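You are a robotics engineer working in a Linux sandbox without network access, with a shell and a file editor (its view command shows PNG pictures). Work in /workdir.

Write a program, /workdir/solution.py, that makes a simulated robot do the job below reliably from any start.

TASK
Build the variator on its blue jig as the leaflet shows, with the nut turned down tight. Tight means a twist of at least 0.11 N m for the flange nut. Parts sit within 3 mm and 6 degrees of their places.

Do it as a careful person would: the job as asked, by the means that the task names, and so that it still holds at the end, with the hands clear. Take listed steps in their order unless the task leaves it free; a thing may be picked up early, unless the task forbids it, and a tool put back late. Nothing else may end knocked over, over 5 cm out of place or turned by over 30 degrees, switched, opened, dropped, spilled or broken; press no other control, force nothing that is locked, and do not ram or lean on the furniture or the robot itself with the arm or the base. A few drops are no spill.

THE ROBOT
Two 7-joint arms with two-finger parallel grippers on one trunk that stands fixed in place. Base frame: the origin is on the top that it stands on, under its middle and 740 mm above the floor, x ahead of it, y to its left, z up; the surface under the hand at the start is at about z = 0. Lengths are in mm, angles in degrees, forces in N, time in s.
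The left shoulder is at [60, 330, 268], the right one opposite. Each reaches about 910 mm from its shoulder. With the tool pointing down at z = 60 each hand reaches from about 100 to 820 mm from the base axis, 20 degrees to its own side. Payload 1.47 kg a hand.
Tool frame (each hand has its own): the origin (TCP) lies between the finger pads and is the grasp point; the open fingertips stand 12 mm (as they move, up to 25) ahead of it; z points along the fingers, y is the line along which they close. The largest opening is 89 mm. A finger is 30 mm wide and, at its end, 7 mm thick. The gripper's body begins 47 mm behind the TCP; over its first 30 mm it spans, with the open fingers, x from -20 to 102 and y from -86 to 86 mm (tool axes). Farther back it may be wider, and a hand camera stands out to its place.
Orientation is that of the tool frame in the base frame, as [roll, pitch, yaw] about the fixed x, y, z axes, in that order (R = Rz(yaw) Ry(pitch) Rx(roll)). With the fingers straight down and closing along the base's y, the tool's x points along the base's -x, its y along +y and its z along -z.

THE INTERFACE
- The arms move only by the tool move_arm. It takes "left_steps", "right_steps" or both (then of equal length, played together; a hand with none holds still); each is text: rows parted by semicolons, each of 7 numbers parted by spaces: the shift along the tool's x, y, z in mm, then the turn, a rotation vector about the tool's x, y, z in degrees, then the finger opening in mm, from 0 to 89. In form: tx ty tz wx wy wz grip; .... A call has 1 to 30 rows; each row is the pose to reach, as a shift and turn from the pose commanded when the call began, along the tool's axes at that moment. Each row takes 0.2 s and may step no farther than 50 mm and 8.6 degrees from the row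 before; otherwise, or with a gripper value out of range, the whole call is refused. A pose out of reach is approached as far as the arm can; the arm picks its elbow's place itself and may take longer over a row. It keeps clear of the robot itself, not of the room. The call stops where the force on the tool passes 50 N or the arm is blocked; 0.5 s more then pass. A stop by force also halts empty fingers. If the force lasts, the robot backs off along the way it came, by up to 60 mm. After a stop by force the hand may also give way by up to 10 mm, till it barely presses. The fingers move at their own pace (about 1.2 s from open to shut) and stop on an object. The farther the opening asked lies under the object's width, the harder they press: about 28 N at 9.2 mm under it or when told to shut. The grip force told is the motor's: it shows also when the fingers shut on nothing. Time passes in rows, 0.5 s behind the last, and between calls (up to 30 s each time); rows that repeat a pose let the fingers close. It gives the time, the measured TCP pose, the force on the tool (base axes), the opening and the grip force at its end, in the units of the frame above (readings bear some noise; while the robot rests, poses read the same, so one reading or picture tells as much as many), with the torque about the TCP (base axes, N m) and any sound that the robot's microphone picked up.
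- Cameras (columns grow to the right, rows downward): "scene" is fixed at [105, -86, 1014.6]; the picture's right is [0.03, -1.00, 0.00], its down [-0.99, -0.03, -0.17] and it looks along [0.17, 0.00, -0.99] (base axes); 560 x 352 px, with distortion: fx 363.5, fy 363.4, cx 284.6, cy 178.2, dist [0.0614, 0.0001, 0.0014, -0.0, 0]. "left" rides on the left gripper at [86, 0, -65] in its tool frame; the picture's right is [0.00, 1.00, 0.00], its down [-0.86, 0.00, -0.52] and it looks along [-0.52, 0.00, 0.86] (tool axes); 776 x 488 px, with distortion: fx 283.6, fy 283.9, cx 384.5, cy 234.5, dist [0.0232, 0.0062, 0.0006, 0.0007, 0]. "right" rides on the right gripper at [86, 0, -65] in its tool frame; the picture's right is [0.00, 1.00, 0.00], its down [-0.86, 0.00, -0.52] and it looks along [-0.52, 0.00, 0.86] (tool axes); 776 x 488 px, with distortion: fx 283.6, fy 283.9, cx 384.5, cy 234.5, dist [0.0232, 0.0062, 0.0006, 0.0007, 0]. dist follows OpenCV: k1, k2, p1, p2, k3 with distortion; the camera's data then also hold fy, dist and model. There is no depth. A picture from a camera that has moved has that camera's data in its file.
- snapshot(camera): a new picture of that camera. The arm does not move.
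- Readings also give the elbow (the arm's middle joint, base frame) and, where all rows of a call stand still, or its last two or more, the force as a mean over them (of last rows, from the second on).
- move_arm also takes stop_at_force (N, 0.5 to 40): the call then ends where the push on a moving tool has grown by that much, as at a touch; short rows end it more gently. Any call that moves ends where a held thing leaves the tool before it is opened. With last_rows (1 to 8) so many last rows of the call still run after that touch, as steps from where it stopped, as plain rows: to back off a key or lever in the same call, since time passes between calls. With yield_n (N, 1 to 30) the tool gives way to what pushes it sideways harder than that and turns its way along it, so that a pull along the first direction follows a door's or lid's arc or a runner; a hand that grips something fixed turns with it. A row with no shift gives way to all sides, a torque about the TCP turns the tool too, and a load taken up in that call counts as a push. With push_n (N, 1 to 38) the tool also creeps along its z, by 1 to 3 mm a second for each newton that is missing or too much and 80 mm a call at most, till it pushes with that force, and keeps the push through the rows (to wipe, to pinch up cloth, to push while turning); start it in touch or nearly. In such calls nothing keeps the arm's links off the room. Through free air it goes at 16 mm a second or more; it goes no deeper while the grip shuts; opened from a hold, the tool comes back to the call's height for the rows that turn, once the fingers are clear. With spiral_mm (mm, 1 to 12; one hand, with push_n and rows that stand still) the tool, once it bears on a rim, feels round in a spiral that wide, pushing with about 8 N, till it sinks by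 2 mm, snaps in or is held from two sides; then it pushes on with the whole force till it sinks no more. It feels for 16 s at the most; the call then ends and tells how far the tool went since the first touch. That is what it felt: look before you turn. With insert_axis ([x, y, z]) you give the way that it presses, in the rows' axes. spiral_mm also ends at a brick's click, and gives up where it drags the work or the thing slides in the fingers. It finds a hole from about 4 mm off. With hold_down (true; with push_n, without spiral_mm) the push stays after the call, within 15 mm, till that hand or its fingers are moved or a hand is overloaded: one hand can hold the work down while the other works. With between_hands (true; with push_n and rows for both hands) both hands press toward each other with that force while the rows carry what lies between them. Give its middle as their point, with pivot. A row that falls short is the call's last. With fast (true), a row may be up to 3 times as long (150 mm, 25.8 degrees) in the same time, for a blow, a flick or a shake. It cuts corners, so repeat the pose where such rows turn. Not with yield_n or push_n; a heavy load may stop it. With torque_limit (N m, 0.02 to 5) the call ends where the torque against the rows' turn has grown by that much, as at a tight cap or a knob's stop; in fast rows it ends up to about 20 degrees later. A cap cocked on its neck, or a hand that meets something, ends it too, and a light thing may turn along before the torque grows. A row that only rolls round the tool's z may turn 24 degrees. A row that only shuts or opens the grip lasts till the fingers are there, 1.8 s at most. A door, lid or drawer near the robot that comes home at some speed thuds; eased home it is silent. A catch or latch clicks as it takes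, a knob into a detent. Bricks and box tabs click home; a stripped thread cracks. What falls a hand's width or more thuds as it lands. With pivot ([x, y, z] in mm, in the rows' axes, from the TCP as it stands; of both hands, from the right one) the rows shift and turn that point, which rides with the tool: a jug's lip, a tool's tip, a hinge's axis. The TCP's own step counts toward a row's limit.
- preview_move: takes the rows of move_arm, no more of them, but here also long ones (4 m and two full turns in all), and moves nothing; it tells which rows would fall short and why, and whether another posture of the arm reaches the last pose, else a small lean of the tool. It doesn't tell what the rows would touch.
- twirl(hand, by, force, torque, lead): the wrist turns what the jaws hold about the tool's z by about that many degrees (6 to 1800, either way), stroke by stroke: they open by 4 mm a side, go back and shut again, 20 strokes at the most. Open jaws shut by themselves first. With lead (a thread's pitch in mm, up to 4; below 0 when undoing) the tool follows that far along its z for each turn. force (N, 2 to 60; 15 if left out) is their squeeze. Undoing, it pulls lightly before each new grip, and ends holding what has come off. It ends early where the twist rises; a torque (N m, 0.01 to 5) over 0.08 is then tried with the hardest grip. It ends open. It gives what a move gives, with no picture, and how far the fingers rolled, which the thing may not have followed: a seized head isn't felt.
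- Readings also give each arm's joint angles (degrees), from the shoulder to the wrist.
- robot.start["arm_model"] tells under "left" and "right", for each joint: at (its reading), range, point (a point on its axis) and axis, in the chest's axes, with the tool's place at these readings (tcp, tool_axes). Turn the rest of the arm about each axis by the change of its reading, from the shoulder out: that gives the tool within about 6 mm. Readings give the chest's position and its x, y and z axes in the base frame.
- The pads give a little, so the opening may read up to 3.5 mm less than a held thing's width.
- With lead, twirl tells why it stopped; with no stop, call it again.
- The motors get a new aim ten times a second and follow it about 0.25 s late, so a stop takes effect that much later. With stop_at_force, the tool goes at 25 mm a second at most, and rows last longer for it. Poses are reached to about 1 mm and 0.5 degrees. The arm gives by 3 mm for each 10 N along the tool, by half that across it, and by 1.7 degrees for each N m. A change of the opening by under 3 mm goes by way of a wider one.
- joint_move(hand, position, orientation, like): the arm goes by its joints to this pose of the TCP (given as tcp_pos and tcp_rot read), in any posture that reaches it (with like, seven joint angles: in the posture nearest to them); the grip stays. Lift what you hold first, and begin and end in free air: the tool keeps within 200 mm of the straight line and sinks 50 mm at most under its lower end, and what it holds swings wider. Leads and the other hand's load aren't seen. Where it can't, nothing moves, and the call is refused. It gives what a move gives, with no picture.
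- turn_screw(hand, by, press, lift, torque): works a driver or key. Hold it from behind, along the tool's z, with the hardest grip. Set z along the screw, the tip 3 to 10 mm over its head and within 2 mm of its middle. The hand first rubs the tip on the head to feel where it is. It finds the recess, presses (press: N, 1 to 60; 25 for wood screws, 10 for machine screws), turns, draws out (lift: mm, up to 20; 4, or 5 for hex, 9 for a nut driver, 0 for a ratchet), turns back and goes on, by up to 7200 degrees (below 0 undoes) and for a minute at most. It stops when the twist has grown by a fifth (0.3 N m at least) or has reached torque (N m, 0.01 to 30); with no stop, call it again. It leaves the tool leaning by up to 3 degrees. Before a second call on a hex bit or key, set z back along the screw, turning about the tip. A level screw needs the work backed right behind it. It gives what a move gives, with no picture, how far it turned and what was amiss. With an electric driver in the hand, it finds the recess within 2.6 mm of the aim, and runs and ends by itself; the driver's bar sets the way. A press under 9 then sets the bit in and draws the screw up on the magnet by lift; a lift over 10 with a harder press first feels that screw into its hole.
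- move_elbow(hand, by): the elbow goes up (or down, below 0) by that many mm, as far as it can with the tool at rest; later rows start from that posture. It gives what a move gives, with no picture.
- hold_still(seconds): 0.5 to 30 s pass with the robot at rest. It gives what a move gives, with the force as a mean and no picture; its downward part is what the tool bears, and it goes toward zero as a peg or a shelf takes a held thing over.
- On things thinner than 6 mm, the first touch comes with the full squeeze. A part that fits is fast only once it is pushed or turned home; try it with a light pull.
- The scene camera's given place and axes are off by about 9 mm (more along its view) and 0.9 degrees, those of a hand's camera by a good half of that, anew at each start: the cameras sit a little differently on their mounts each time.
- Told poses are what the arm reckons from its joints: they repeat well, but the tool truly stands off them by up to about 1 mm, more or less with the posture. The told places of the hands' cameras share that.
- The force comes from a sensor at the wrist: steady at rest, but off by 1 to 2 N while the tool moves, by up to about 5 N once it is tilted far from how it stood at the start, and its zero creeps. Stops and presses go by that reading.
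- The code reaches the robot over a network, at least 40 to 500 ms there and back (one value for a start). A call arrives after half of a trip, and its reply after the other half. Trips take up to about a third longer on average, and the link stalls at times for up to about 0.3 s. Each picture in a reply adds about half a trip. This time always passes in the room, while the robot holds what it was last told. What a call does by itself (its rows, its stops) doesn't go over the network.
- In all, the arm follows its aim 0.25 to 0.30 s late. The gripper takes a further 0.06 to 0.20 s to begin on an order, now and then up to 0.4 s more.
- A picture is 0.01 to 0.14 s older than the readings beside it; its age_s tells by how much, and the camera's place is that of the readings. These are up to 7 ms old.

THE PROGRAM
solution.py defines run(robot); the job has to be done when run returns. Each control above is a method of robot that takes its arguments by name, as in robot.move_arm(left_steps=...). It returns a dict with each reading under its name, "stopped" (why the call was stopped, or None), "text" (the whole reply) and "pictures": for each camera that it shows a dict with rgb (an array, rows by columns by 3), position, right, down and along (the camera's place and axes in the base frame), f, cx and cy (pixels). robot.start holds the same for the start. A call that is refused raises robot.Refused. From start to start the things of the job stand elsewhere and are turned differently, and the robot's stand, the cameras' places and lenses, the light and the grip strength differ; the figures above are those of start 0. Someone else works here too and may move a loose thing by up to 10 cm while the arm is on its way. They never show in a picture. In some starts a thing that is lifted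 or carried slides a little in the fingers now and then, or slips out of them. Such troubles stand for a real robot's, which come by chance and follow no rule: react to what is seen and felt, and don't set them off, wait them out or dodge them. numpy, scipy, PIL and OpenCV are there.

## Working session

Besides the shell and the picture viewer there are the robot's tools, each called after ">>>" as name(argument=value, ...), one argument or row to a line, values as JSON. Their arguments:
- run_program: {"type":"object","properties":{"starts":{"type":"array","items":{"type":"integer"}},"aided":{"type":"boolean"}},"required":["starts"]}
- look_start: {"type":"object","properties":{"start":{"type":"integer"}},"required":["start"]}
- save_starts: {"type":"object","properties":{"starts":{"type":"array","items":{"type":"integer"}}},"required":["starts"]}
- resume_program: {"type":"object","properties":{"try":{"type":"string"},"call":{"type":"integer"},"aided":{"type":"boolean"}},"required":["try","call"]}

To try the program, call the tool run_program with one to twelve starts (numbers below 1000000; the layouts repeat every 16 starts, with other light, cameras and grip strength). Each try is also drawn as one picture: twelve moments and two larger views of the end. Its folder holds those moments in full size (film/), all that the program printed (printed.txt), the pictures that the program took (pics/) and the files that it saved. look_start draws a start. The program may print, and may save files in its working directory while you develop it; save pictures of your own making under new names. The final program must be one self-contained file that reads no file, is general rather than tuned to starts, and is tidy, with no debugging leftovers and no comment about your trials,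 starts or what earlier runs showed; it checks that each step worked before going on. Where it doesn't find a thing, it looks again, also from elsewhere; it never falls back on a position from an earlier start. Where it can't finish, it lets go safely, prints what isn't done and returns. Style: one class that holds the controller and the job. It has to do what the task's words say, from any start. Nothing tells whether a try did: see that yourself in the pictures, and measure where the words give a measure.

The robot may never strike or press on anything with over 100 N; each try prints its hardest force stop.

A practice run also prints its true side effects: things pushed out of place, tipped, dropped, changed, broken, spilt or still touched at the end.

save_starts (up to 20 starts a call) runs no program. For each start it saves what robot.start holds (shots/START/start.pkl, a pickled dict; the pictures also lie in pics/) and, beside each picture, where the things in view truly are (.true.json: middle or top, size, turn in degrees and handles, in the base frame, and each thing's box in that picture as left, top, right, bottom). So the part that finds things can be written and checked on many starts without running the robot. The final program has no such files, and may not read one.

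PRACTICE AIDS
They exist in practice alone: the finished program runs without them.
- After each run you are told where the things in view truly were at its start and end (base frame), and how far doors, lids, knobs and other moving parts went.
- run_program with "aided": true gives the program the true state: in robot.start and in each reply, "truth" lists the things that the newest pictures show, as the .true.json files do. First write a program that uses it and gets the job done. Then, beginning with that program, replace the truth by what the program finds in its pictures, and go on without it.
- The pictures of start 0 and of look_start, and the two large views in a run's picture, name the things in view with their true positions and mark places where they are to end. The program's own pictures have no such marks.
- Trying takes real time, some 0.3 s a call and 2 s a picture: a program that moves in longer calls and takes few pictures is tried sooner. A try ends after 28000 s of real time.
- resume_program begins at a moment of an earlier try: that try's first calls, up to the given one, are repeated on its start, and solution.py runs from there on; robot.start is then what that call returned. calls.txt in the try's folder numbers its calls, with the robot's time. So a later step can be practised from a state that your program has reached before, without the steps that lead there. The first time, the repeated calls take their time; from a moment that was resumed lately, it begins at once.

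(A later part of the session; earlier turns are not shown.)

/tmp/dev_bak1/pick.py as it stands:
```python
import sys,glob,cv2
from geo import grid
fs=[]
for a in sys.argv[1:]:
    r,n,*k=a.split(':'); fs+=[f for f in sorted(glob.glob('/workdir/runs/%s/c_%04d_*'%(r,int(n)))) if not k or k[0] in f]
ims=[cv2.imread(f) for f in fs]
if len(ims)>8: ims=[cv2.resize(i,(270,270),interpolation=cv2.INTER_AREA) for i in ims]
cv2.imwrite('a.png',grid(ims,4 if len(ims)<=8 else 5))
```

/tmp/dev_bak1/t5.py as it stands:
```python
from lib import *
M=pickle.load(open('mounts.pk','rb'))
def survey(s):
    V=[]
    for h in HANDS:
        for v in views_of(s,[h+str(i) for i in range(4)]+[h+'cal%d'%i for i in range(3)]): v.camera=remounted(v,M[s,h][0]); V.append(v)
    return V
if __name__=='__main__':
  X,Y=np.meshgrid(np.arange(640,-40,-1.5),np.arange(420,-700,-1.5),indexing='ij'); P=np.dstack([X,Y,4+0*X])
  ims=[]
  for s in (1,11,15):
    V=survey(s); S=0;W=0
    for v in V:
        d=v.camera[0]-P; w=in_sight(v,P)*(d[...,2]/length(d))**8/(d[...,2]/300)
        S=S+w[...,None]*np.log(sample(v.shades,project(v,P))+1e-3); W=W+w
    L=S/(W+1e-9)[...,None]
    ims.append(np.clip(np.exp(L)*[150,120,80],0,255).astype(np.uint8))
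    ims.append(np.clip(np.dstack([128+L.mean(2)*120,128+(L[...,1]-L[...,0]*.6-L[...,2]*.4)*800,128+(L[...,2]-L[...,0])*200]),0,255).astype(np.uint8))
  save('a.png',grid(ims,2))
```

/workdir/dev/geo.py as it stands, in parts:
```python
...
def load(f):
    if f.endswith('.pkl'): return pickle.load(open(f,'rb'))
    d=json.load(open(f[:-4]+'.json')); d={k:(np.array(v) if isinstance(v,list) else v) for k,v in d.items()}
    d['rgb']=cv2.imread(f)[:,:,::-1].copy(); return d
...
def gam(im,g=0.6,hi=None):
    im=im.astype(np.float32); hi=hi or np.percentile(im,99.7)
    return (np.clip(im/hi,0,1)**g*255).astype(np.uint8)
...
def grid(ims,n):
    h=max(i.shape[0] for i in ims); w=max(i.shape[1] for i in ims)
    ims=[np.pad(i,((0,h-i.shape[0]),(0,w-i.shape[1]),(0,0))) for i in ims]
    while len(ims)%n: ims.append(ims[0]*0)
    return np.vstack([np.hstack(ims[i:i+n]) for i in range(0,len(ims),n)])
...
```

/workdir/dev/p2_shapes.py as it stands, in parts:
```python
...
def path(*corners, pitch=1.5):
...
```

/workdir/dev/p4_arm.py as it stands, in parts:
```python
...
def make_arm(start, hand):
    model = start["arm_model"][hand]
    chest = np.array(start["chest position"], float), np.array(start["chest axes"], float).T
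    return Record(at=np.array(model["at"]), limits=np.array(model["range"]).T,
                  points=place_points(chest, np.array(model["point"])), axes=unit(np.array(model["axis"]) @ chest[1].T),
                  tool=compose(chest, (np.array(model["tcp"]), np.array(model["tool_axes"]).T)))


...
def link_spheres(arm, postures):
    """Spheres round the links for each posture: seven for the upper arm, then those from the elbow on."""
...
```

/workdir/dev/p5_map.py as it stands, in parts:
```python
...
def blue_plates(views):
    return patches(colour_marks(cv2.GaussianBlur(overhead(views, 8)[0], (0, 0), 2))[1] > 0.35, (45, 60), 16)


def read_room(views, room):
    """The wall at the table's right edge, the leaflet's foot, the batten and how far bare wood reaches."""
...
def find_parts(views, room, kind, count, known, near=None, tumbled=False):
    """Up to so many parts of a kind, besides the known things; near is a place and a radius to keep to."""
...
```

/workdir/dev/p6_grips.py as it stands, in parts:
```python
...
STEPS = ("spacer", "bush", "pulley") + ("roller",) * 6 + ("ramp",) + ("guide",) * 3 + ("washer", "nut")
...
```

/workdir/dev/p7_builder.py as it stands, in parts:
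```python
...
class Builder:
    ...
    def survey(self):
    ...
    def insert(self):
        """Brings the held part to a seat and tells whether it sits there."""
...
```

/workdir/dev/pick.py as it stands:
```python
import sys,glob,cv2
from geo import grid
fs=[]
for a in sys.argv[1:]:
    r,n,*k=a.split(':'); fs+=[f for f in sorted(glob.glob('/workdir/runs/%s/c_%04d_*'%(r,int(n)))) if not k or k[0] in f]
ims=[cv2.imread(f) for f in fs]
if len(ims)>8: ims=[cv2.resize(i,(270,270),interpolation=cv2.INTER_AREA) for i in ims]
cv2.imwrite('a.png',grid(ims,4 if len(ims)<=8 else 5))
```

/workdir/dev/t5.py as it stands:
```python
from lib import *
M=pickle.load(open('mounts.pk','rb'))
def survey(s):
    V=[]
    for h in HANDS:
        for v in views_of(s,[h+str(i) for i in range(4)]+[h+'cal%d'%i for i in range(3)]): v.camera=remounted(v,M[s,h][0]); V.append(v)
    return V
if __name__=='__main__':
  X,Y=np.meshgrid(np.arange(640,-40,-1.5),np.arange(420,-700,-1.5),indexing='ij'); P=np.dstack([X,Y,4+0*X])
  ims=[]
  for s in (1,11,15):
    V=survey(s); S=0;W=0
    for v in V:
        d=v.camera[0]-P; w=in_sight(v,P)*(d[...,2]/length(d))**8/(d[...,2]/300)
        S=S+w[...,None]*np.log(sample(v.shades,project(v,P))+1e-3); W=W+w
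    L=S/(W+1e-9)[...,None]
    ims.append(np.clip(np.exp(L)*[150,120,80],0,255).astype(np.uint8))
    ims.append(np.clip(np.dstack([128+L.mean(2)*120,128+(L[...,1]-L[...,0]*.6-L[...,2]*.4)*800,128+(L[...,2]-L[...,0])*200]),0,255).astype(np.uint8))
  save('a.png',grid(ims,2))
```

>>> run_program(
  starts=[1,3,4,5,6,7,9,11,12,13,14,15],
  aided=true,
)

```text
start 1: the program ran to its end; ended at 1154 s after 626 calls; force stops 0; side effects: none; picture: runs/014_start1/film.png
truly, at the start (base frame, mm): spacer ring middle [197.0, -294.0, 3.0], turned 86.0 degrees; pulley bush middle [383.0, -44.0, 20.0], turned 125.0 degrees; pulley half middle [444.0, -141.0, 17.0], turned -161.0 degrees; ramp plate middle [355.0, 173.0, 11.0], turned 81.0 degrees; roller weight middle [436.0, -493.0, 9.0], turned 13.0 degrees; roller weight middle [287.0, -98.0, 17.0], turned 64.0 degrees; roller weight middle [406.0, -266.0, 9.0], turned 134.0 degrees; roller weight middle [462.0, -428.0, 7.0], turned -120.0 degrees; roller weight middle [295.0, -241.0, 9.0], turned 97.0 degrees; roller weight middle [397.0, 47.0, 9.0], turned 178.0 degrees; slide guide middle [396.0, -324.0, 9.0], turned -90.0 degrees; slide guide middle [162.0, -175.0, 9.0], turned -111.0 degrees; slide guide middle [192.0, -82.0, 9.0], turned -64.0 degrees; thick washer middle [186.0, 32.0, 2.0], turned 110.0 degrees; grooved batten middle [337.0, -410.0, 7.0], turned -88.0 degrees; variator leaflet middle [639.0, -145.0, 133.0], turned -90.0 degrees
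truly, at the end (base frame, mm): pulley half middle [300.0, -145.0, 39.0], turned 151.0 degrees; ramp plate middle [300.0, -144.0, 54.0], turned 30.0 degrees; slide guide middle [318.0, -112.0, 49.0], turned 61.0 degrees; slide guide middle [262.0, -145.0, 49.0], turned -177.0 degrees; slide guide middle [319.0, -176.0, 49.0], turned -59.0 degrees; thick washer middle [300.0, -145.0, 67.0], turned 120.0 degrees; flange nut middle [122.0, -393.0, 7.0], turned 77.0 degrees; inlet stub middle [250.0, 255.0, 15.0], turned -90.0 degrees; plug cap middle [320.0, 255.0, 18.0], turned -90.0 degrees; sleeve nut middle [230.0, 328.0, 18.0], turned -90.0 degrees; sleeve nut middle [270.0, 328.0, 18.0], turned -73.0 degrees; sleeve nut middle [310.0, 328.0, 18.0], turned -56.0 degrees; sleeve nut middle [350.0, 328.0, 18.0], turned -39.0 degrees; nut board middle [290.0, 350.0, 7.0], turned -90.0 degrees; head washer middle [230.0, 374.0, 15.0], turned -90.0 degrees; head washer middle [270.0, 374.0, 15.0], turned -90.0 degrees
9 3 85 147] [127.31 -389.20 123.64]
486 901s REFUSED right [-51 -34 -10 165 3 86 -80] [131.71 -403.98 131.72]
486 901s REFUSED right [-44 -36 -18 165 -1 86 -76] [131.49 -407.45 133.29]
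487 903s REFUSED right [-33 -51 -45 166 -14 89 -98] [118.38 -413.94 137.47]
493 918s REFUSED left [68 67 0 46 61 82 -112] [131.68 -387.79 120.74]
493 918s REFUSED left [60 68 20 47 43 76 -108] [131.68 -387.79 120.74]
493 918s REFUSED left [52 72 40 48 23 71 -103] [131.68 -387.79 120.74]
493 918s REFUSED left [75 69 -20 45 78 89 -114] [131.68 -387.79 120.74]
493 918s REFUSED left [55 63 22 43 27 76 -93] [221.97 -379.51 170.06]
493 918s OUT OF REACH nut
519 976s SEEK nut 8
543 1029s SEEK nut 8 [121.86 -391.03 6.50] [0.00 0.00 1.00] 0.65
546 1039s REFUSED right [-25 -49 -20 171 -11 87 12] [124.43 -393.43 124.58]
546 1039s REFUSED right [-62 -49 20 171 10 87 -13] [124.43 -393.43 124.58]
546 1039s REFUSED right [-7 -58 -40 170 -22 92 26] [124.43 -393.43 124.58]
546 1039s REFUSED right [-80 -58 40 170 22 92 -27] [124.43 -393.43 124.58]
549 1049s REFUSED left [54 75 65 45 -32 75 105] [125.22 -390.01 124.58]
550 1051s REFUSED left [52 85 90 43 -58 83 111] [125.22 -390.01 124.58]
556 1066s REFUSED right [-20 -35 20 169 -6 86 158] [127.08 -389.45 123.64]
556 1066s REFUSED right [-38 -41 40 169 3 85 147] [127.08 -389.45 123.64]
561 1079s REFUSED right [-52 -34 -10 165 3 86 -80] [131.00 -404.58 131.96]
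561 1079s REFUSED right [-45 -36 -18 165 -1 86 -76] [130.42 -408.17 133.46]
562 1081s REFUSED right [-34 -51 -46 166 -13 89 -97] [117.23 -414.25 137.48]
568 1095s REFUSED left [68 69 0 42 60 84 -111] [131.48 -388.11 120.74]
568 1095s REFUSED left [60 70 20 44 42 78 -108] [131.48 -388.11 120.74]
568 1095s REFUSED left [53 74 40 45 23 73 -102] [131.48 -388.11 120.74]
568 1095s REFUSED left [75 71 -20 41 78 90 -113] [131.48 -388.11 120.74]
569 1099s REFUSED left [46 82 65 46 -4 71 -93] [131.48 -388.11 120.74]
569 1099s OUT OF REACH nut
594 1153s SEEK nut 8 [270.93 -105.45 17.50] [0.53 -0.82 -0.21] 0.73
594 1153s OUT OF REACH nut
Traceback (most recent call last):
  File "solution.py", line 1514, in run
    try: EXPERIMENT(b) if 'EXPERIMENT' in globals() else b.build()
                                                         ~~~~~~~^^
  File "solution.py", line 1453, in build
    self.fit(kind)
    ~~~~~~~~^^^^^^
  File "solution.py", line 1446, in fit
    raise RuntimeError(f"the {kind} does not get to its place")
RuntimeError: the nut does not get to its place

fitted 14 t 1153.4 calls 594

start 3: the program ran to its end; ended at 931 s after 413 calls; force stops 0; side effects: none; picture: runs/014_start3/film.png
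truly, at the start (base frame, mm): spacer ring middle [265.0, 183.0, 3.0], turned -95.0 degrees; pulley bush middle [342.0, 60.0, 20.0], turned 143.0 degrees; pulley half middle [138.0, -33.0, 17.0], turned 64.0 degrees; ramp plate middle [225.0, 272.0, 11.0], turned -12.0 degrees; roller weight middle [223.0, -131.0, 9.0], turned -8.0 degrees; roller weight middle [473.0, 20.0, 9.0], turned 25.0 degrees; roller weight middle [131.0, -220.0, 9.0], turned 174.0 degrees; roller weight middle [329.0, -39.0, 17.0], turned 2.0 degrees; roller weight middle [389.0, -185.0, 9.0], turned 40.0 degrees; roller weight middle [189.0, -190.0, 9.0], turned 173.0 degrees; slide guide middle [468.0, -218.0, 9.0], turned -117.0 degrees; slide guide middle [356.0, -343.0, 9.0], turned -93.0 degrees; slide guide middle [443.0, -67.0, 9.0], turned -159.0 degrees; thick washer middle [387.0, -121.0, 2.0], turned -33.0 degrees; flange nut middle [445.0, -29.0, 7.0], turned 91.0 degrees; grooved batten middle [340.0, -280.0, 7.0], turned -90.0 degrees
truly, at the end (base frame, mm): pulley bush middle [300.0, -45.0, 42.0], turned 158.0 degrees; pulley half middle [300.0, -46.0, 38.0], turned 146.0 degrees; ramp plate middle [301.0, -45.0, 54.0], turned -93.0 degrees; roller weight middle [322.0, -60.0, 37.0], turned -34.0 degrees; roller weight middle [298.0, -71.0, 37.0], turned -93.0 degrees; roller weight middle [302.0, -19.0, 37.0], turned -94.0 degrees; roller weight middle [325.0, -34.0, 37.0], turned -154.0 degrees; roller weight middle [276.0, -57.0, 37.0], turned -153.0 degrees; slide guide middle [317.0, -79.0, 49.0], turned -64.0 degrees; slide guide middle [321.0, -15.0, 49.0], turned 57.0 degrees; slide guide middle [263.0, -43.0, 49.0], turned 178.0 degrees; thick washer middle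 [300.0, -44.0, 67.0], turned -22.0 degrees; flange nut middle [300.0, -45.0, 75.0], turned 12.0 degrees; short spark plug middle [420.0, 395.0, 45.0], turned -90.0 degrees; sleeve nut middle [350.0, 428.0, 18.0], turned -39.0 degrees; sleeve nut middle [310.0, 428.0, 18.0], turned -56.0 degrees
51 137s LOST roller [214.50 95.00 132.70] 1.70
59 148s SEEK roller 2 [166.33 189.57 9.00] [0.91 0.42 0.00] 1.22
75 186s SPIRAL spacer -2.58
109 244s LOST pulley [137.20 -32.50 136.20] 22.00
116 254s SEEK pulley 2 [137.28 -31.24 16.50] [0.00 0.00 1.00] 0.77
320 612s JM right [53 -9 0 144 -0 45 114] [51 -9 2 144 0 45 114] stopped (right hand): the held thing left the tool; the commanded pose is now the measured one
320 612s LOST guide [288.20 -25.70 132.20] 0.00
328 624s SEEK guide 2 [428.49 -152.02 9.00] [0.00 0.00 1.00] 0.87
fitted 15 t 931.4 calls 413

start 4: the program ran to its end; ended at 925 s after 408 calls; force stops 0; side effects: none; picture: runs/014_start4/film.png
truly, at the start (base frame, mm): spacer ring middle [345.0, 87.0, 3.0], turned 46.0 degrees; pulley bush middle [162.0, -1.0, 20.0], turned -135.0 degrees; pulley half middle [447.0, -37.0, 17.0], turned -145.0 degrees; ramp plate middle [382.0, 200.0, 11.0], turned 93.0 degrees; roller weight middle [219.0, 57.0, 9.0], turned -153.0 degrees; roller weight middle [169.0, -57.0, 9.0], turned 48.0 degrees; roller weight middle [262.0, -187.0, 9.0], turned -155.0 degrees; roller weight middle [278.0, -19.0, 17.0], turned 9.0 degrees; roller weight middle [223.0, 5.0, 9.0], turned 128.0 degrees; roller weight middle [215.0, -66.0, 9.0], turned 69.0 degrees; slide guide middle [367.0, -373.0, 9.0], turned -34.0 degrees; slide guide middle [357.0, -137.0, 9.0], turned 109.0 degrees; slide guide middle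 [225.0, -178.0, 9.0], turned 23.0 degrees; thick washer middle [129.0, 110.0, 2.0], turned 127.0 degrees; flange nut middle [506.0, -384.0, 7.0], turned -114.0 degrees; grooved batten middle [340.0, -280.0, 7.0], turned -90.0 degrees
truly, at the end (base frame, mm): pulley half middle [300.0, -45.0, 38.0], turned -84.0 degrees; ramp plate middle [299.0, -45.0, 54.0], turned 36.0 degrees; slide guide middle [315.0, -11.0, 49.0], turned 65.0 degrees; slide guide middle [322.0, -75.0, 49.0], turned -54.0 degrees; slide guide middle [263.0, -49.0, 49.0], turned -175.0 degrees; thick washer middle [300.0, -45.0, 67.0], turned 156.0 degrees; flange nut middle [300.0, -45.0, 75.0], turned -112.0 degrees; short spark plug middle [420.0, 395.0, 45.0], turned -90.0 degrees; sleeve nut middle [350.0, 428.0, 18.0], turned -39.0 degrees; sleeve nut middle [310.0, 428.0, 18.0], turned -56.0 degrees; plug cap middle [320.0, 355.0, 18.0], turned -90.0 degrees; sleeve nut middle [270.0, 428.0, 18.0], turned -73.0 degrees; reed valve middle [420.0, 475.0, 31.0], turned -90.0 degrees; head washer middle [350.0, 474.0, 15.0], turned -90.0 degrees; head washer middle [310.0, 474.0, 15.0], turned -90.0 degrees; inlet stub middle [250.0, 355.0, 15.0], turned -90.0 degrees
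50 169s MISSED 1.50
63 190s SEEK roller 1 [305.27 -6.46 17.00] [1.00 -0.09 0.00] 1.14
96 254s SPIRAL spacer -1.28
364 695s REFUSED left [38 -79 40 178 40 80 -35] [114.32 167.46 120.50]
fitted 15 t 925.1 calls 407

start 5: the simulator could not run this start; take another

start 6: the program did not end by itself; ended at 69 s after 39 calls; force stops 0; side effects: none; picture: runs/014_start6/film.png
truly, at the start (base frame, mm): spacer ring middle [117.0, -44.0, 3.0], turned 131.0 degrees; pulley bush middle [348.0, -159.0, 20.0], turned 130.0 degrees; pulley half middle [86.0, 188.0, 17.0], turned -128.0 degrees; ramp plate middle [409.0, 94.0, 11.0], turned -111.0 degrees; roller weight middle [297.0, 27.0, 9.0], turned -29.0 degrees; roller weight middle [394.0, -139.0, 9.0], turned 100.0 degrees; roller weight middle [117.0, -155.0, 9.0], turned 51.0 degrees; roller weight middle [385.0, -231.0, 9.0], turned -54.0 degrees; roller weight middle [212.0, 24.0, 9.0], turned -21.0 degrees; roller weight middle [230.0, -151.0, 17.0], turned -140.0 degrees; slide guide middle [303.0, -234.0, 9.0], turned 45.0 degrees; slide guide middle [324.0, -267.0, 9.0], turned -80.0 degrees; slide guide middle [300.0, -182.0, 9.0], turned -75.0 degrees; thick washer middle [105.0, 14.0, 2.0], turned 6.0 degrees; flange nut middle [148.0, -252.0, 7.0], turned 29.0 degrees; variator leaflet middle [594.0, -90.0, 133.0], turned -90.0 degrees
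truly, at the end (base frame, mm): spacer ring middle [117.0, -44.0, 3.0], turned 131.0 degrees; pulley bush middle [348.0, -159.0, 20.0], turned 130.0 degrees; pulley half middle [86.0, 188.0, 17.0], turned -128.0 degrees; ramp plate middle [409.0, 94.0, 11.0], turned -111.0 degrees; roller weight middle [297.0, 27.0, 9.0], turned -29.0 degrees; roller weight middle [394.0, -139.0, 9.0], turned 100.0 degrees; roller weight middle [117.0, -155.0, 9.0], turned 51.0 degrees; roller weight middle [385.0, -231.0, 9.0], turned -54.0 degrees; roller weight middle [212.0, 24.0, 9.0], turned -21.0 degrees; roller weight middle [230.0, -151.0, 17.0], turned -140.0 degrees; slide guide middle [303.0, -234.0, 9.0], turned 45.0 degrees; slide guide middle [324.0, -267.0, 9.0], turned -80.0 degrees; slide guide middle [300.0, -182.0, 9.0], turned -75.0 degrees; thick washer middle [105.0, 14.0, 2.0], turned 6.0 degrees; flange nut middle [148.0, -252.0, 7.0], turned 29.0 degrees; grooved batten middle [290.0, -330.0, 7.0], turned -90.0 degrees

start 7: the simulator could not run this start; take another

start 9: the program ran to its end; ended at 647 s after 322 calls; force stops 0; side effects: none; picture: runs/014_start9/film.png
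truly, at the start (base frame, mm): spacer ring middle [194.0, -160.0, 3.0], turned -118.0 degrees; pulley bush middle [431.0, 76.0, 20.0], turned -161.0 degrees; pulley half middle [181.0, 134.0, 17.0], turned 143.0 degrees; ramp plate middle [444.0, 222.0, 11.0], turned 117.0 degrees; roller weight middle [182.0, -10.0, 9.0], turned 5.0 degrees; roller weight middle [204.0, -153.0, 15.0], turned -121.0 degrees; roller weight middle [448.0, -37.0, 9.0], turned -50.0 degrees; roller weight middle [402.0, -29.0, 9.0], turned 33.0 degrees; roller weight middle [391.0, -91.0, 9.0], turned -141.0 degrees; roller weight middle [331.0, -196.0, 9.0], turned -22.0 degrees; slide guide middle [160.0, -352.0, 9.0], turned 61.0 degrees; slide guide middle [472.0, -109.0, 9.0], turned 12.0 degrees; slide guide middle [495.0, 14.0, 9.0], turned -165.0 degrees; thick washer middle [487.0, -179.0, 2.0], turned 22.0 degrees; flange nut middle [310.0, -143.0, 7.0], turned 73.0 degrees; short spark plug middle [420.0, 395.0, 45.0], turned -90.0 degrees
truly, at the end (base frame, mm): pulley half middle [300.0, -45.0, 39.0], turned 153.0 degrees; ramp plate middle [300.0, -46.0, 54.0], turned 152.0 degrees; slide guide middle [160.0, -352.0, 9.0], turned 61.0 degrees; slide guide middle [318.0, -12.0, 49.0], turned 63.0 degrees; slide guide middle [320.0, -77.0, 49.0], turned -57.0 degrees; thick washer middle [487.0, -179.0, 2.0], turned 22.0 degrees; flange nut middle [310.0, -143.0, 7.0], turned 73.0 degrees; short spark plug middle [420.0, 395.0, 45.0], turned -90.0 degrees; plug cap middle [320.0, 355.0, 18.0], turned -90.0 degrees; reed valve middle [420.0, 475.0, 31.0], turned -90.0 degrees; inlet stub middle [250.0, 355.0, 15.0], turned -90.0 degrees; plug holder middle [420.0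, 436.0, 17.0], turned -90.0 degrees; nut board middle [290.0, 450.0, 7.0], turned -90.0 degrees; grooved batten middle [340.0, -280.0, 7.0], turned -90.0 degrees
85 205s SEEK bush 1 [477.12 47.98 20.00] [0.00 0.00 1.00] 0.89
105 240s REFUSED left [32 -76 40 177 40 78 -3] [133.19 169.28 120.50]
320 644s SEEK guide 1
e 1055, in found
    parts = (find_parts(views, self.room, kind, 1, known, area)
             ~~~~~~~~~~^^^^^^^^^^^^^^^^^^^^^^^^^^^^^^^^^^^^^^^^
  File "solution.py", line 699, in find_parts
    found = likeness(views, kind, tumbled) * room.table
            ~~~~~~~~^^^^^^^^^^^^^^^^^^^^^^
  File "solution.py", line 620, in likeness
    shades, weights = overhead(views, shape.mark[0] if not tumbled else shape.radius)
                      ~~~~~~~~^^^^^^^^^^^^^^^^^^^^^^^^^^^^^^^^^^^^^^^^^^^^^^^^^^^^^^^
  File "solution.py", line 558, in overhead
    return (total + 1e-6) / weights[..., None], weights
                            ~~~~~~~^^^^^^^^^^^
TypeError: 'float' object is not subscriptable

fitted 12 t 646.4 calls 321

start 11: the program ran to its end; ended at 961 s after 395 calls; force stops 0; side effects: none; picture: runs/014_start11/film.png
truly, at the start (base frame, mm): spacer ring middle [394.0, -102.0, 3.0], turned 42.0 degrees; pulley bush middle [233.0, 57.0, 20.0], turned -75.0 degrees; pulley half middle [182.0, 172.0, 17.0], turned -115.0 degrees; ramp plate middle [420.0, 149.0, 11.0], turned -16.0 degrees; roller weight middle [371.0, -215.0, 9.0], turned 151.0 degrees; roller weight middle [491.0, -118.0, 9.0], turned -4.0 degrees; roller weight middle [197.0, -68.0, 9.0], turned 114.0 degrees; roller weight middle [130.0, -218.0, 9.0], turned 55.0 degrees; roller weight middle [130.0, -110.0, 9.0], turned 179.0 degrees; roller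 weight middle [323.0, -219.0, 9.0], turned 48.0 degrees; slide guide middle [290.0, 46.0, 9.0], turned -43.0 degrees; slide guide middle [443.0, -65.0, 9.0], turned 58.0 degrees; slide guide middle [196.0, 29.0, 9.0], turned -113.0 degrees; thick washer middle [491.0, -18.0, 2.0], turned 170.0 degrees; flange nut middle [273.0, -140.0, 7.0], turned 176.0 degrees; grooved batten middle [340.0, -280.0, 7.0], turned -90.0 degrees
truly, at the end (base frame, mm): pulley half middle [300.0, -44.0, 38.0], turned 149.0 degrees; ramp plate middle [300.0, -44.0, 54.0], turned 28.0 degrees; slide guide middle [318.0, -78.0, 49.0], turned -61.0 degrees; slide guide middle [320.0, -12.0, 49.0], turned 59.0 degrees; slide guide middle [263.0, -43.0, 49.0], turned 179.0 degrees; thick washer middle [300.0, -45.0, 67.0], turned -163.0 degrees; flange nut middle [300.0, -45.0, 75.0], turned -2.0 degrees; short spark plug middle [420.0, 395.0, 45.0], turned -90.0 degrees; sleeve nut middle [310.0, 428.0, 18.0], turned -56.0 degrees; sleeve nut middle [350.0, 428.0, 18.0], turned -39.0 degrees; plug cap middle [320.0, 355.0, 18.0], turned -90.0 degrees; sleeve nut middle [270.0, 428.0, 18.0], turned -73.0 degrees; reed valve middle [420.0, 475.0, 31.0], turned -90.0 degrees; head washer middle [310.0, 474.0, 15.0], turned -90.0 degrees; head washer middle [350.0, 474.0, 15.0], turned -90.0 degrees; inlet stub middle [250.0, 355.0, 15.0], turned -90.0 degrees
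67 152s SEEK bush 1
71 160s SEEK bush 2 [154.21 91.29 20.00] [0.00 0.00 1.00] 0.62
106 243s SPIRAL pulley -0.24
328 673s LOST washer [491.00 -17.30 114.50] 15.50
335 684s SEEK washer 2 [490.77 -17.95 2.25] [0.00 0.00 1.00] 0.94
364 740s LOST nut [273.10 -139.40 124.60] 6.30
371 750s SEEK nut 2 [271.20 -139.19 6.50] [0.00 0.00 1.00] 0.79
fitted 15 t 960.7 calls 395

start 12: the simulator could not run this start; take another

start 13: the program ran to its end; ended at 1019 s after 466 calls; force stops 0; side effects: none; picture: runs/014_start13/film.png
truly, at the start (base frame, mm): spacer ring middle [244.0, -135.0, 3.0], turned 137.0 degrees; pulley bush middle [125.0, 159.0, 20.0], turned -110.0 degrees; pulley half middle [383.0, -67.0, 17.0], turned -173.0 degrees; ramp plate middle [394.0, 191.0, 11.0], turned 164.0 degrees; roller weight middle [355.0, -162.0, 9.0], turned -108.0 degrees; roller weight middle [119.0, 34.0, 9.0], turned 33.0 degrees; roller weight middle [351.0, -238.0, 20.0], turned -74.0 degrees; roller weight middle [410.0, -167.0, 9.0], turned -138.0 degrees; roller weight middle [104.0, -99.0, 9.0], turned -145.0 degrees; roller weight middle [173.0, -120.0, 9.0], turned -23.0 degrees; slide guide middle [70.0, -168.0, 9.0], turned 174.0 degrees; slide guide middle [194.0, -82.0, 9.0], turned 103.0 degrees; slide guide middle [199.0, 123.0, 9.0], turned 40.0 degrees; thick washer middle [270.0, 134.0, 2.0], turned 153.0 degrees; flange nut middle [486.0, -315.0, 7.0], turned -156.0 degrees; grooved batten middle [289.0, -234.0, 7.0], turned -94.0 degrees
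truly, at the end (base frame, mm): pulley half middle [251.0, 5.0, 38.0], turned -92.0 degrees; ramp plate middle [250.0, 5.0, 54.0], turned 148.0 degrees; slide guide middle [214.0, 6.0, 49.0], turned 175.0 degrees; slide guide middle [268.0, -28.0, 49.0], turned -64.0 degrees; slide guide middle [270.0, 37.0, 49.0], turned 58.0 degrees; thick washer middle [250.0, 5.0, 67.0], turned 165.0 degrees; flange nut middle [250.0, 5.0, 75.0], turned -106.0 degrees; plug cap middle [270.0, 405.0, 18.0], turned -90.0 degrees; sleeve nut middle [260.0, 478.0, 18.0], turned -56.0 degrees; sleeve nut middle [220.0, 478.0, 18.0], turned -73.0 degrees; inlet stub middle [200.0, 405.0, 15.0], turned -90.0 degrees; nut board middle [240.0, 500.0, 7.0], turned -90.0 degrees; sleeve nut middle [180.0, 478.0, 18.0], turned -90.0 degrees; head washer middle [220.0, 524.0, 15.0], turned -90.0 degrees; head washer middle [180.0, 524.0, 15.0], turned -90.0 degrees; grooved batten middle [288.0, -234.0, 7.0], turned -94.0 degrees
55 167s SPIRAL spacer -3.67
192 402s MISSED 1.30
218 443s SEEK roller 1 [441.68 -256.54 9.00] [0.53 -0.85 0.00] 1.18
345 662s BLOCKED [4.71 -0.87 93.05]
359 691s BLOCKED [4.04 -0.66 92.79]
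436 813s JM right [-2 -9 0 146 0 43 -27] [-3 -11 2 143 0 48 -26] stopped (right hand): the arm was blocked (forearm on something outside); the commanded pose is
437 814s JM right [0 -4 0 141 0 43 -25] [-3 -11 2 143 0 47 -26] stopped (right hand): the arm was blocked (forearm on something outside); the commanded pose is 
438 815s JM right [20 -4 -20 141 -2 43 -24] [-3 -11 2 143 0 47 -25] stopped (right hand): the arm was blocked (forearm on something outside); the commanded pose
439 816s JM right [22 1 -20 135 0 44 -24] [-3 -11 2 143 0 46 -25] stopped (right hand): the arm was blocked (forearm on something outside); the commanded pose i
440 817s JM right [2 1 0 135 0 44 -24] [-3 -11 2 143 0 46 -25] stopped (right hand): the arm was blocked (forearm on something outside); the commanded pose is n
441 818s JM right [42 1 -40 135 1 44 -24] [-3 -10 2 143 0 46 -25] stopped (right hand): the arm was blocked (forearm on something outside); the commanded pose i
442 820s JM right [45 -3 -36 137 1 44 -24] [-2 -10 2 142 1 46 -25] stopped (right hand): the arm was blocked (forearm on something outside); the commanded pose 
fitted 15 t 1019.4 calls 466

start 14: the simulator could not run this start; take another

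start 15: the simulator could not run this start; take another
```

```bash
cd /workdir/dev; free -m; df -h /workdir /tmp | cat; cat /sys/fs/cgroup/memory.max /sys/fs/cgroup/memory.peak /sys/fs/cgroup/memory.events 2>/dev/null; ls ../runs | tail -14; du -sh ../runs; tail -3 ../runs/014_start6/log.txt; cat ../runs/014_start6/printed.txt | tail; tail -3 ../runs/014_start6/calls.txt; ps aux --sort=-rss | head -5 | cut -c1-200
```

```text
               total        used        free      shared  buff/cache   available
Mem:            3984         361        2816          13        1033        3623
Swap:              0           0           0
Filesystem      Size  Used Avail Use% Mounted on
/dev/vda        252G  3.9G   78G   5% /
/dev/vda        252G  3.9G   78G   5% /
013_start2
013_start8
014_start1
014_start11
014_start12
014_start13
014_start14
014_start15
014_start3
014_start4
014_start5
014_start6
014_start7
014_start9
2.1G	../runs
34 62s jm left [66 7 0 125 0 48 -120] [61 7 5 125 -1 48 -119] None
36 65s jm left [66 7 0 125 0 48 0] [65 7 1 125 0 48 -0] None
38 69s jm left [66 7 0 125 0 48 120] [69 7 -3 125 0 48 120] None
37 65.5 s snapshot
38 68.7 s joint_move
39 68.7 s snapshot
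USER       PID %CPU %MEM    VSZ   RSS TTY      STAT START   TIME COMMAND
root         1  0.4  0.3  65532 13556 ?        S<Ll 12:22   1:20 /process_api --firecracker-init --addr 0.0.0.0:2024 --max-ws-buffer-size 32768 --block-local-connections --log-vsock-port 5002 --contro
agent    19686  0.0  0.1   7112  4212 ?        R    17:18   0:00 ps aux --sort=-rss
agent      445  0.0  0.0   6124  3340 ?        Ss   12:22   0:00 bash /dev/fd/3
```

```bash
cd /workdir/dev; dmesg 2>/dev/null | tail -5; for s in 5 7 12 14 15; do ls ../runs/014_start$s | wc -l; tail -1 ../runs/014_start$s/log.txt | cut -c1-100; done; cat > /tmp/m.py <<'E'
import sys,resource; sys.path.insert(0,'/workdir/dev')
import os; os.chdir('/workdir/dev')
from t7 import *
def mem(t): print(t,resource.getrusage(resource.RUSAGE_SELF).ru_maxrss//1024,'MB')
mem('import'); V=survey(0); mem('views %d'%len(V)); M=pickle.load(open('mounts.pk','rb'))
blue_plates(V); mem('plates')
r=read_room(V,Record(leaflet=(485,-1000,1000))); mem('room'); known=[Record(kind='jig',pose=M[0,'right'][1])]+r.battens
for kind in ("pulley", "ramp", "washer", "spacer", "bush", "nut", "roller", "guide"): known+=find_parts(V,r,kind,STEPS.count(kind),known); mem(kind)
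print({k:(x.nbytes if hasattr(x,'nbytes') else 0) for k,x in V[0].__dict__.items()})
E
python /tmp/m.py
```

```text
18
38 71s jm left [63 18 0 110 -0 52 120] [64 18 -1 110 0 52 120] None
18
39 74s jm left [60 -10 0 144 -0 46 120] [54 -10 6 144 1 46 119] None
18
39 70s jm left [57 3 0 130 0 47 120] [55 3 2 130 -0 47 120] None
18
39 76s jm left [57 2 0 130 -0 47 120] [55 2 3 131 -0 47 120] None
18
37 68s jm left [57 2 0 131 -0 47 120] [55 2 2 131 0 47 120] None
import 95 MB
views 14 380 MB
plates 425 MB
room 489 MB
pulley 494 MB
ramp 494 MB
washer 494 MB
spacer 494 MB
bush 494 MB
nut 494 MB
roller 494 MB
guide 494 MB
{'rgb': 4544256, 'hand': 0, 'tool': 0, 'opening': 0, 'told': 0, 'camera': 0, 'focal': 16, 'centre': 16, 'dist': 40, 'shades': 4544256, 'tones': 4544256, 'fields': 0, 'truth': 0}
```

```bash
cd /workdir/dev; awk '$1>=426 && $1<=447' ../runs/014_start13/log.txt | cut -c1-190; echo; awk '$1>=338 && $1<=372' ../runs/014_start13/log.txt | cut -c1-210 | grep -v "None$"; echo; awk '$1>=312' ../runs/014_start9/log.txt | cut -c1-150
```

```text
426 797s hold [-0.74 -0.50 0.81] [0.00 0.00 0.00] 0.93
426 797s base ramp [251.00 5.18 43.65] [0.09 0.24 -0.29] 57.94 0.81
427 799s mv left [251.57 4.24 120.50] [0.03 0.16 -0.30] [-0.20 -0.50 0.40] 27.30 None
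428 801s mv left [251.57 4.24 87.96] [-0.27 0.06 1.84] [-1.60 2.10 6.20] 27.30 None
428 801s short washer 0 0 -1.16
429 803s mv left [251.57 4.24 87.96] [-0.37 0.06 1.74] [-0.20 -0.10 0.60] 34.30 None
430 804s mv left [251.57 4.24 103.96] [-0.27 -0.14 0.04] [-0.30 -0.30 0.50] 34.30 None
431 805s mv left [251.57 4.24 120.50] [0.03 -0.44 0.30] [0.00 -0.30 0.80] 34.30 None
432 806s mv left [209.20 30.78 120.50] [0.00 -0.18 0.20] [0.10 -0.10 0.50] 70.50 None
433 806s seated washer [251.20 4.41 66.90] [0.20 -0.77 0.00] 12.94 0.82
433 806s checkpoint 14
433 806s PLAN nut seat_goals right 18.00 [485.41 -313.99 28.99] -154.25 -0.00
434 808s mv right [400.00 -340.00 380.00] [0.30 0.10 0.00] [0.10 -0.20 0.10] 27.30 None
435 811s jm left [-15 -39 0 134 0 85 -15] [-14 -40 -1 134 -0 85 -14] None
436 813s JM right [-2 -9 0 146 0 43 -27] [-3 -11 2 143 0 48 -26] stopped (right hand): the arm was blocked (forearm on something outside); the commanded pose is now the measured one
436 813s no way right [431.38 -340.06 120.50] 1
437 814s JM right [0 -4 0 141 0 43 -25] [-3 -11 2 143 0 47 -26] stopped (right hand): the arm was blocked (forearm on something outside); the commanded pose is now the measured one
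438 815s JM right [20 -4 -20 141 -2 43 -24] [-3 -11 2 143 0 47 -25] stopped (right hand): the arm was blocked (forearm on something outside); the commanded pose is now the measured one
438 815s no way right [458.40 -327.03 120.50] 2
439 816s JM right [22 1 -20 135 0 44 -24] [-3 -11 2 143 0 46 -25] stopped (right hand): the arm was blocked (forearm on something outside); the commanded pose is now the measured one
440 817s JM right [2 1 0 135 0 44 -24] [-3 -11 2 143 0 46 -25] stopped (right hand): the arm was blocked (forearm on something outside); the commanded pose is now the measured one
441 818s JM right [42 1 -40 135 1 44 -24] [-3 -10 2 143 0 46 -25] stopped (right hand): the arm was blocked (forearm on something outside); the commanded pose is now the measured one
442 820s JM right [45 -3 -36 137 1 44 -24] [-2 -10 2 142 1 46 -25] stopped (right hand): the arm was blocked (forearm on something outside); the commanded pose is now the measured one
442 820s no way right [485.41 -313.99 120.50] 4
442 820s PLAN nut seat_goals right 14.46 [485.41 -313.99 28.99] 145.75 -0.00
443 821s mv right [451.00 -332.70 149.90] [0.00 0.20 0.00] [0.00 -0.10 0.00] 27.30 None
444 823s jm right [8 -8 0 145 0 43 42] [4 -8 4 145 1 43 41] None
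445 823s sight nut [485.19 -314.38 6.50] 22.79 0.83
446 825s mv right [485.19 -314.38 120.50] [0.21 0.08 -0.10] [0.30 -0.10 0.20] 27.30 None
447 828s mv right [485.19 -314.38 66.50] [0.01 -0.02 -0.10] [0.10 -0.30 0.00] 27.30 None

340 655s sight guide [68.83 -167.54 9.00] 173.69 0.78
342 658s mv right [78.32 -168.59 124.30] [0.68 -0.21 -0.00] [0.70 0.10 0.20] 21.30 stopped in row 1 (right hand): the arm was blocked (forearm on something outside); the commanded pose is now the measured one
343 658s sight guide [68.00 -167.50 8.01] 173.80 0.78
345 662s mv right [77.49 -168.53 124.10] [4.71 -0.87 -0.00] [0.80 0.10 0.40] 21.30 stopped in row 1 (right hand): the arm was blocked (forearm on something outside); the commanded pose is now the measured one
345 662s BLOCKED [4.71 -0.87 93.05]
346 663s PLAN guide table_goals right 48.19 [58.51 -166.47 31.05] -6.20 30.00
347 668s no way right [58.51 -166.47 124.58] 1
347 668s PLAN guide table_goals right 56.06 [52.50 -165.82 30.11] 173.80 -45.00
348 673s no way right [52.50 -165.82 123.64] 1
348 673s PLAN guide table_goals right 57.63 [77.49 -168.53 31.05] -6.20 -30.00
354 684s sight guide [69.75 -167.59 8.01] 177.10 0.49
356 688s mv right [79.28 -168.08 124.10] [1.62 -0.22 -0.00] [0.80 0.20 0.40] 21.30 stopped in row 1 (right hand): the arm was blocked (forearm on something outside); the commanded pose is now the measured one
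357 688s sight guide [69.55 -167.64 8.18] 174.58 0.47
359 691s mv right [79.06 -168.54 124.00] [4.04 -0.66 -0.00] [0.80 0.10 0.30] 21.30 stopped in row 1 (right hand): the arm was blocked (forearm on something outside); the commanded pose is now the measured one
359 691s BLOCKED [4.04 -0.66 92.79]
360 692s PLAN guide table_goals right 69.21 [80.11 -168.64 31.19] -5.42 -60.00
363 697s sight guide [69.22 -167.36 8.18] 175.67 0.36
366 701s sight guide [68.98 -167.46 8.24] 175.07 0.42

312 630s mv right [316.87 -12.78 75.40] [0.23 0.18 -0.10] [0.20 -0.40 0.50] 17.60 None
313 631s mv right [316.87 -12.78 91.40] [-0.37 0.28 -0.20] [0.20 -0.50 0.40] 17.60 None
314 632s mv right [316.87 -12.78 120.50] [-0.17 0.08 0.20] [-0.20 -0.60 0.70] 17.60 None
315 634s mv right [293.83 -57.15 120.50] [-0.33 -0.75 0.00] [0.20 -0.50 0.80] 70.50 None
316 634s base pulley [299.30 -44.84 21.16] [0.10 0.35 -0.11] 67.12 0.81
316 634s seated guide [316.19 -11.02 48.16] [2.35 -0.64 0.00] 62.62 0.53
316 634s checkpoint 12
316 634s PLAN guide table_goals right 23.13 [168.91 -354.45 32.03] 153.65 30.00
317 640s mv right [293.83 -57.15 120.50] [-0.13 -0.25 -0.10] [-0.20 -0.50 0.40] 20.80 None
318 642s jm right [-20 -41 0 168 3 82 5] [-20 -41 0 169 4 82 5] None
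319 642s sight guide [159.02 -350.56 9.00] 63.18 0.76
320 644s mv right [168.91 -354.45 124.58] [0.29 0.15 -0.38] [0.30 -0.10 0.80] 20.80 None
320 644s SEEK guide 1
320 644s no way right [114.35 -340.94 160.13] 0
320 644s no way right [156.27 -370.49 178.25] 0
320 644s no way right [164.44 -329.93 178.25] 0
320 644s no way right [209.04 -360.03 186.01] 0
320 644s no way right [140.08 -346.12 178.25] 0
321 646s jm right [-2 -26 0 117 -0 89 -2] [-2 -25 0 116 -0 89 -2] None
321 646s no way left [153.51 -303.79 160.13] 0
321 646s no way left [139.89 -353.23 178.25] 0
321 646s no way left [180.82 -347.20 178.25] 0
321 646s no way left [167.60 -399.35 186.01] 0
321 646s no way left [157.34 -329.75 178.25] 0
```

```bash
cd /workdir/dev; python pick.py 014_start9:319 014_start9:318 014_start13:429 014_start13:432 014_start13:344 014_start13:358; grep -h "^4[23]. " ../runs/014_start13/calls.txt | head -30 | tr '\n' ';'; ls ../runs/014_start13/pics | tail -5
```

```text
420 788.2 s snapshot;421 789.4 s move_arm;422 791.4 s move_arm;423 792.8 s move_arm;424 795.0 s move_arm;425 797.1 s joint_move;426 797.4 s snapshot;427 799.1 s move_arm;428 801.2 s move_arm;429 803.0 s move_arm;430 804.1 s move_arm;431 805.1 s move_arm;432 806.2 s move_arm;433 806.5 s snapshot;434 808.1 s move_arm;435 810.6 s joint_move;436 812.8 s joint_move;437 813.9 s joint_move;438 815.0 s joint_move;439 816.1 s joint_move;493_right.png
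500_right.json
500_right.png
514_right.json
514_right.png
```

View /workdir/dev/a.png

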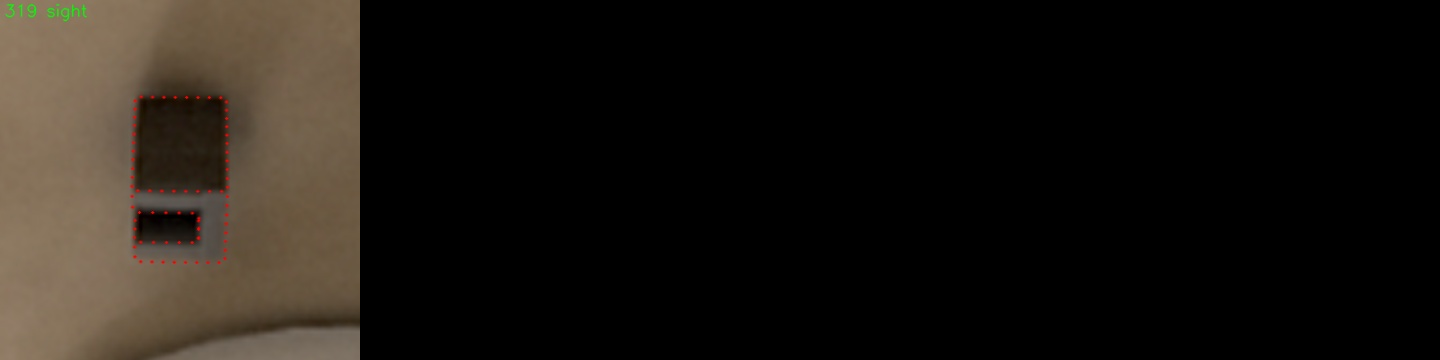

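View /workdir/runs/014_start13/film.png

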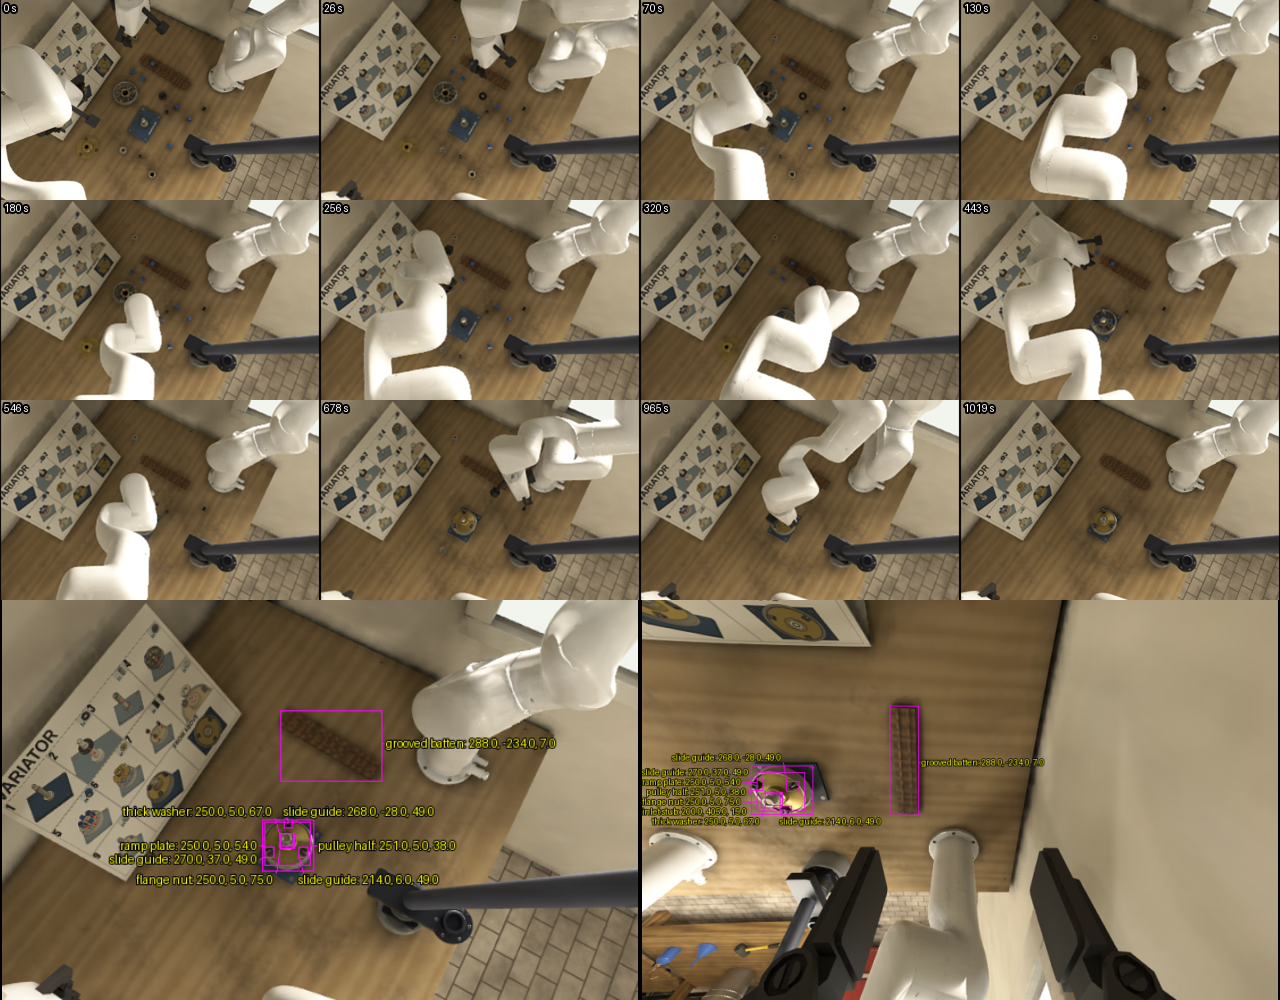

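```bash
cd /workdir/dev; python - <<'E'
import cv2,glob,numpy as np
from geo import grid,gam
fs=['/workdir/shots/%d/pics/000_scene.png'%s for s in (1,3,5,7,9,11,13,15,6)]
fs=[f if glob.glob(f) else None for f in fs]; print(glob.glob('/workdir/shots/13/*/*')[:9])
ims=[cv2.resize(gam(cv2.imread(f),0.8),(560,352)) for f in fs if f]
cv2.imwrite('a.png',grid(ims,3))
E
python - <<'E'
import sys; sys.path.insert(0,'/workdir/dev')
from lib import *
np.set_printoptions(suppress=True,precision=0,linewidth=190)
s=pickle.load(open('/workdir/shots/13/start.pkl','rb')); arm=make_arm(s,'right')
for q in ([-3,-11,2,143,0,48,-26],[4,-8,4,145,1,43,41],[-2,-26,0,117,0,89,-2],[20,-51,-19,181,-35,28,30]):
    S=link_spheres(arm,np.array([q],float))[0]; o=np.argsort(S[:,1]-S[:,3])[:4]; print(q,*[np.r_[k,S[k],S[k,1]-S[k,3]] for k in o])
print(pickle.load(open(sorted(glob.glob('/workdir/runs/014_start13/state_*'))[0],'rb'))['room'].wall)
E
awk '$1>=336 && $1<=363' ../runs/014_start13/log.txt | grep " jm "
```

```text
['/workdir/shots/13/pics/000_scene.png', '/workdir/shots/13/pics/000_left.json', '/workdir/shots/13/pics/000_left.png', '/workdir/shots/13/pics/000_scene.json', '/workdir/shots/13/pics/000_scene.true.json', '/workdir/shots/13/pics/000_right.true.json', '/workdir/shots/13/pics/000_right.png', '/workdir/shots/13/pics/000_left.true.json', '/workdir/shots/13/pics/000_right.json']
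[-3, -11, 2, 143, 0, 48, -26] [   1.   56. -405.  268.   55. -460.] [   9.   55. -398.  566.   60. -458.] [  11.  122. -399.  528.   55. -454.] [  13.  184. -393.  494.   55. -448.]
[4, -8, 4, 145, 1, 43, 41] [   1.   66. -405.  268.   55. -460.] [   9.   81. -395.  566.   60. -455.] [   3.   50. -386.  369.   58. -444.] [  11.  144. -386.  523.   55. -441.]
[-2, -26, 0, 117, 0, 89, -2] [   1.   58. -405.  268.   55. -460.] [   9.  -23. -397.  554.   60. -457.] [  11.   52. -400.  570.   55. -455.] [  13.  121. -394.  584.   55. -449.]
[20, -51, -19, 181, -35, 28, 30] [   9. -109. -480.  473.   60. -540.] [  11.  -44. -462.  437.   55. -517.] [  13.   15. -437.  406.   55. -492.] [   7. -118. -413.  491.   60. -473.]
-490.0
338 653s jm left [-15 -39 0 134 0 85 -15] [-14 -39 -1 134 -0 85 -14] None
339 655s jm right [9 -62 40 171 48 97 20] [10 -61 39 171 47 96 20] None
350 678s jm right [15 -58 34 172 44 92 -21] [15 -57 33 172 44 91 -21] None
351 680s jm right [13 -59 36 172 46 93 -67] [13 -59 36 172 45 93 -68] None
352 682s jm right [11 -61 38 172 47 95 -114] [11 -61 38 172 47 95 -114] None
353 684s jm right [9 -62 40 171 48 97 -160] [10 -62 39 172 48 96 -160] None
362 697s jm right [13 -12 20 162 34 87 -165] [13 -12 19 162 34 87 -165] None
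```

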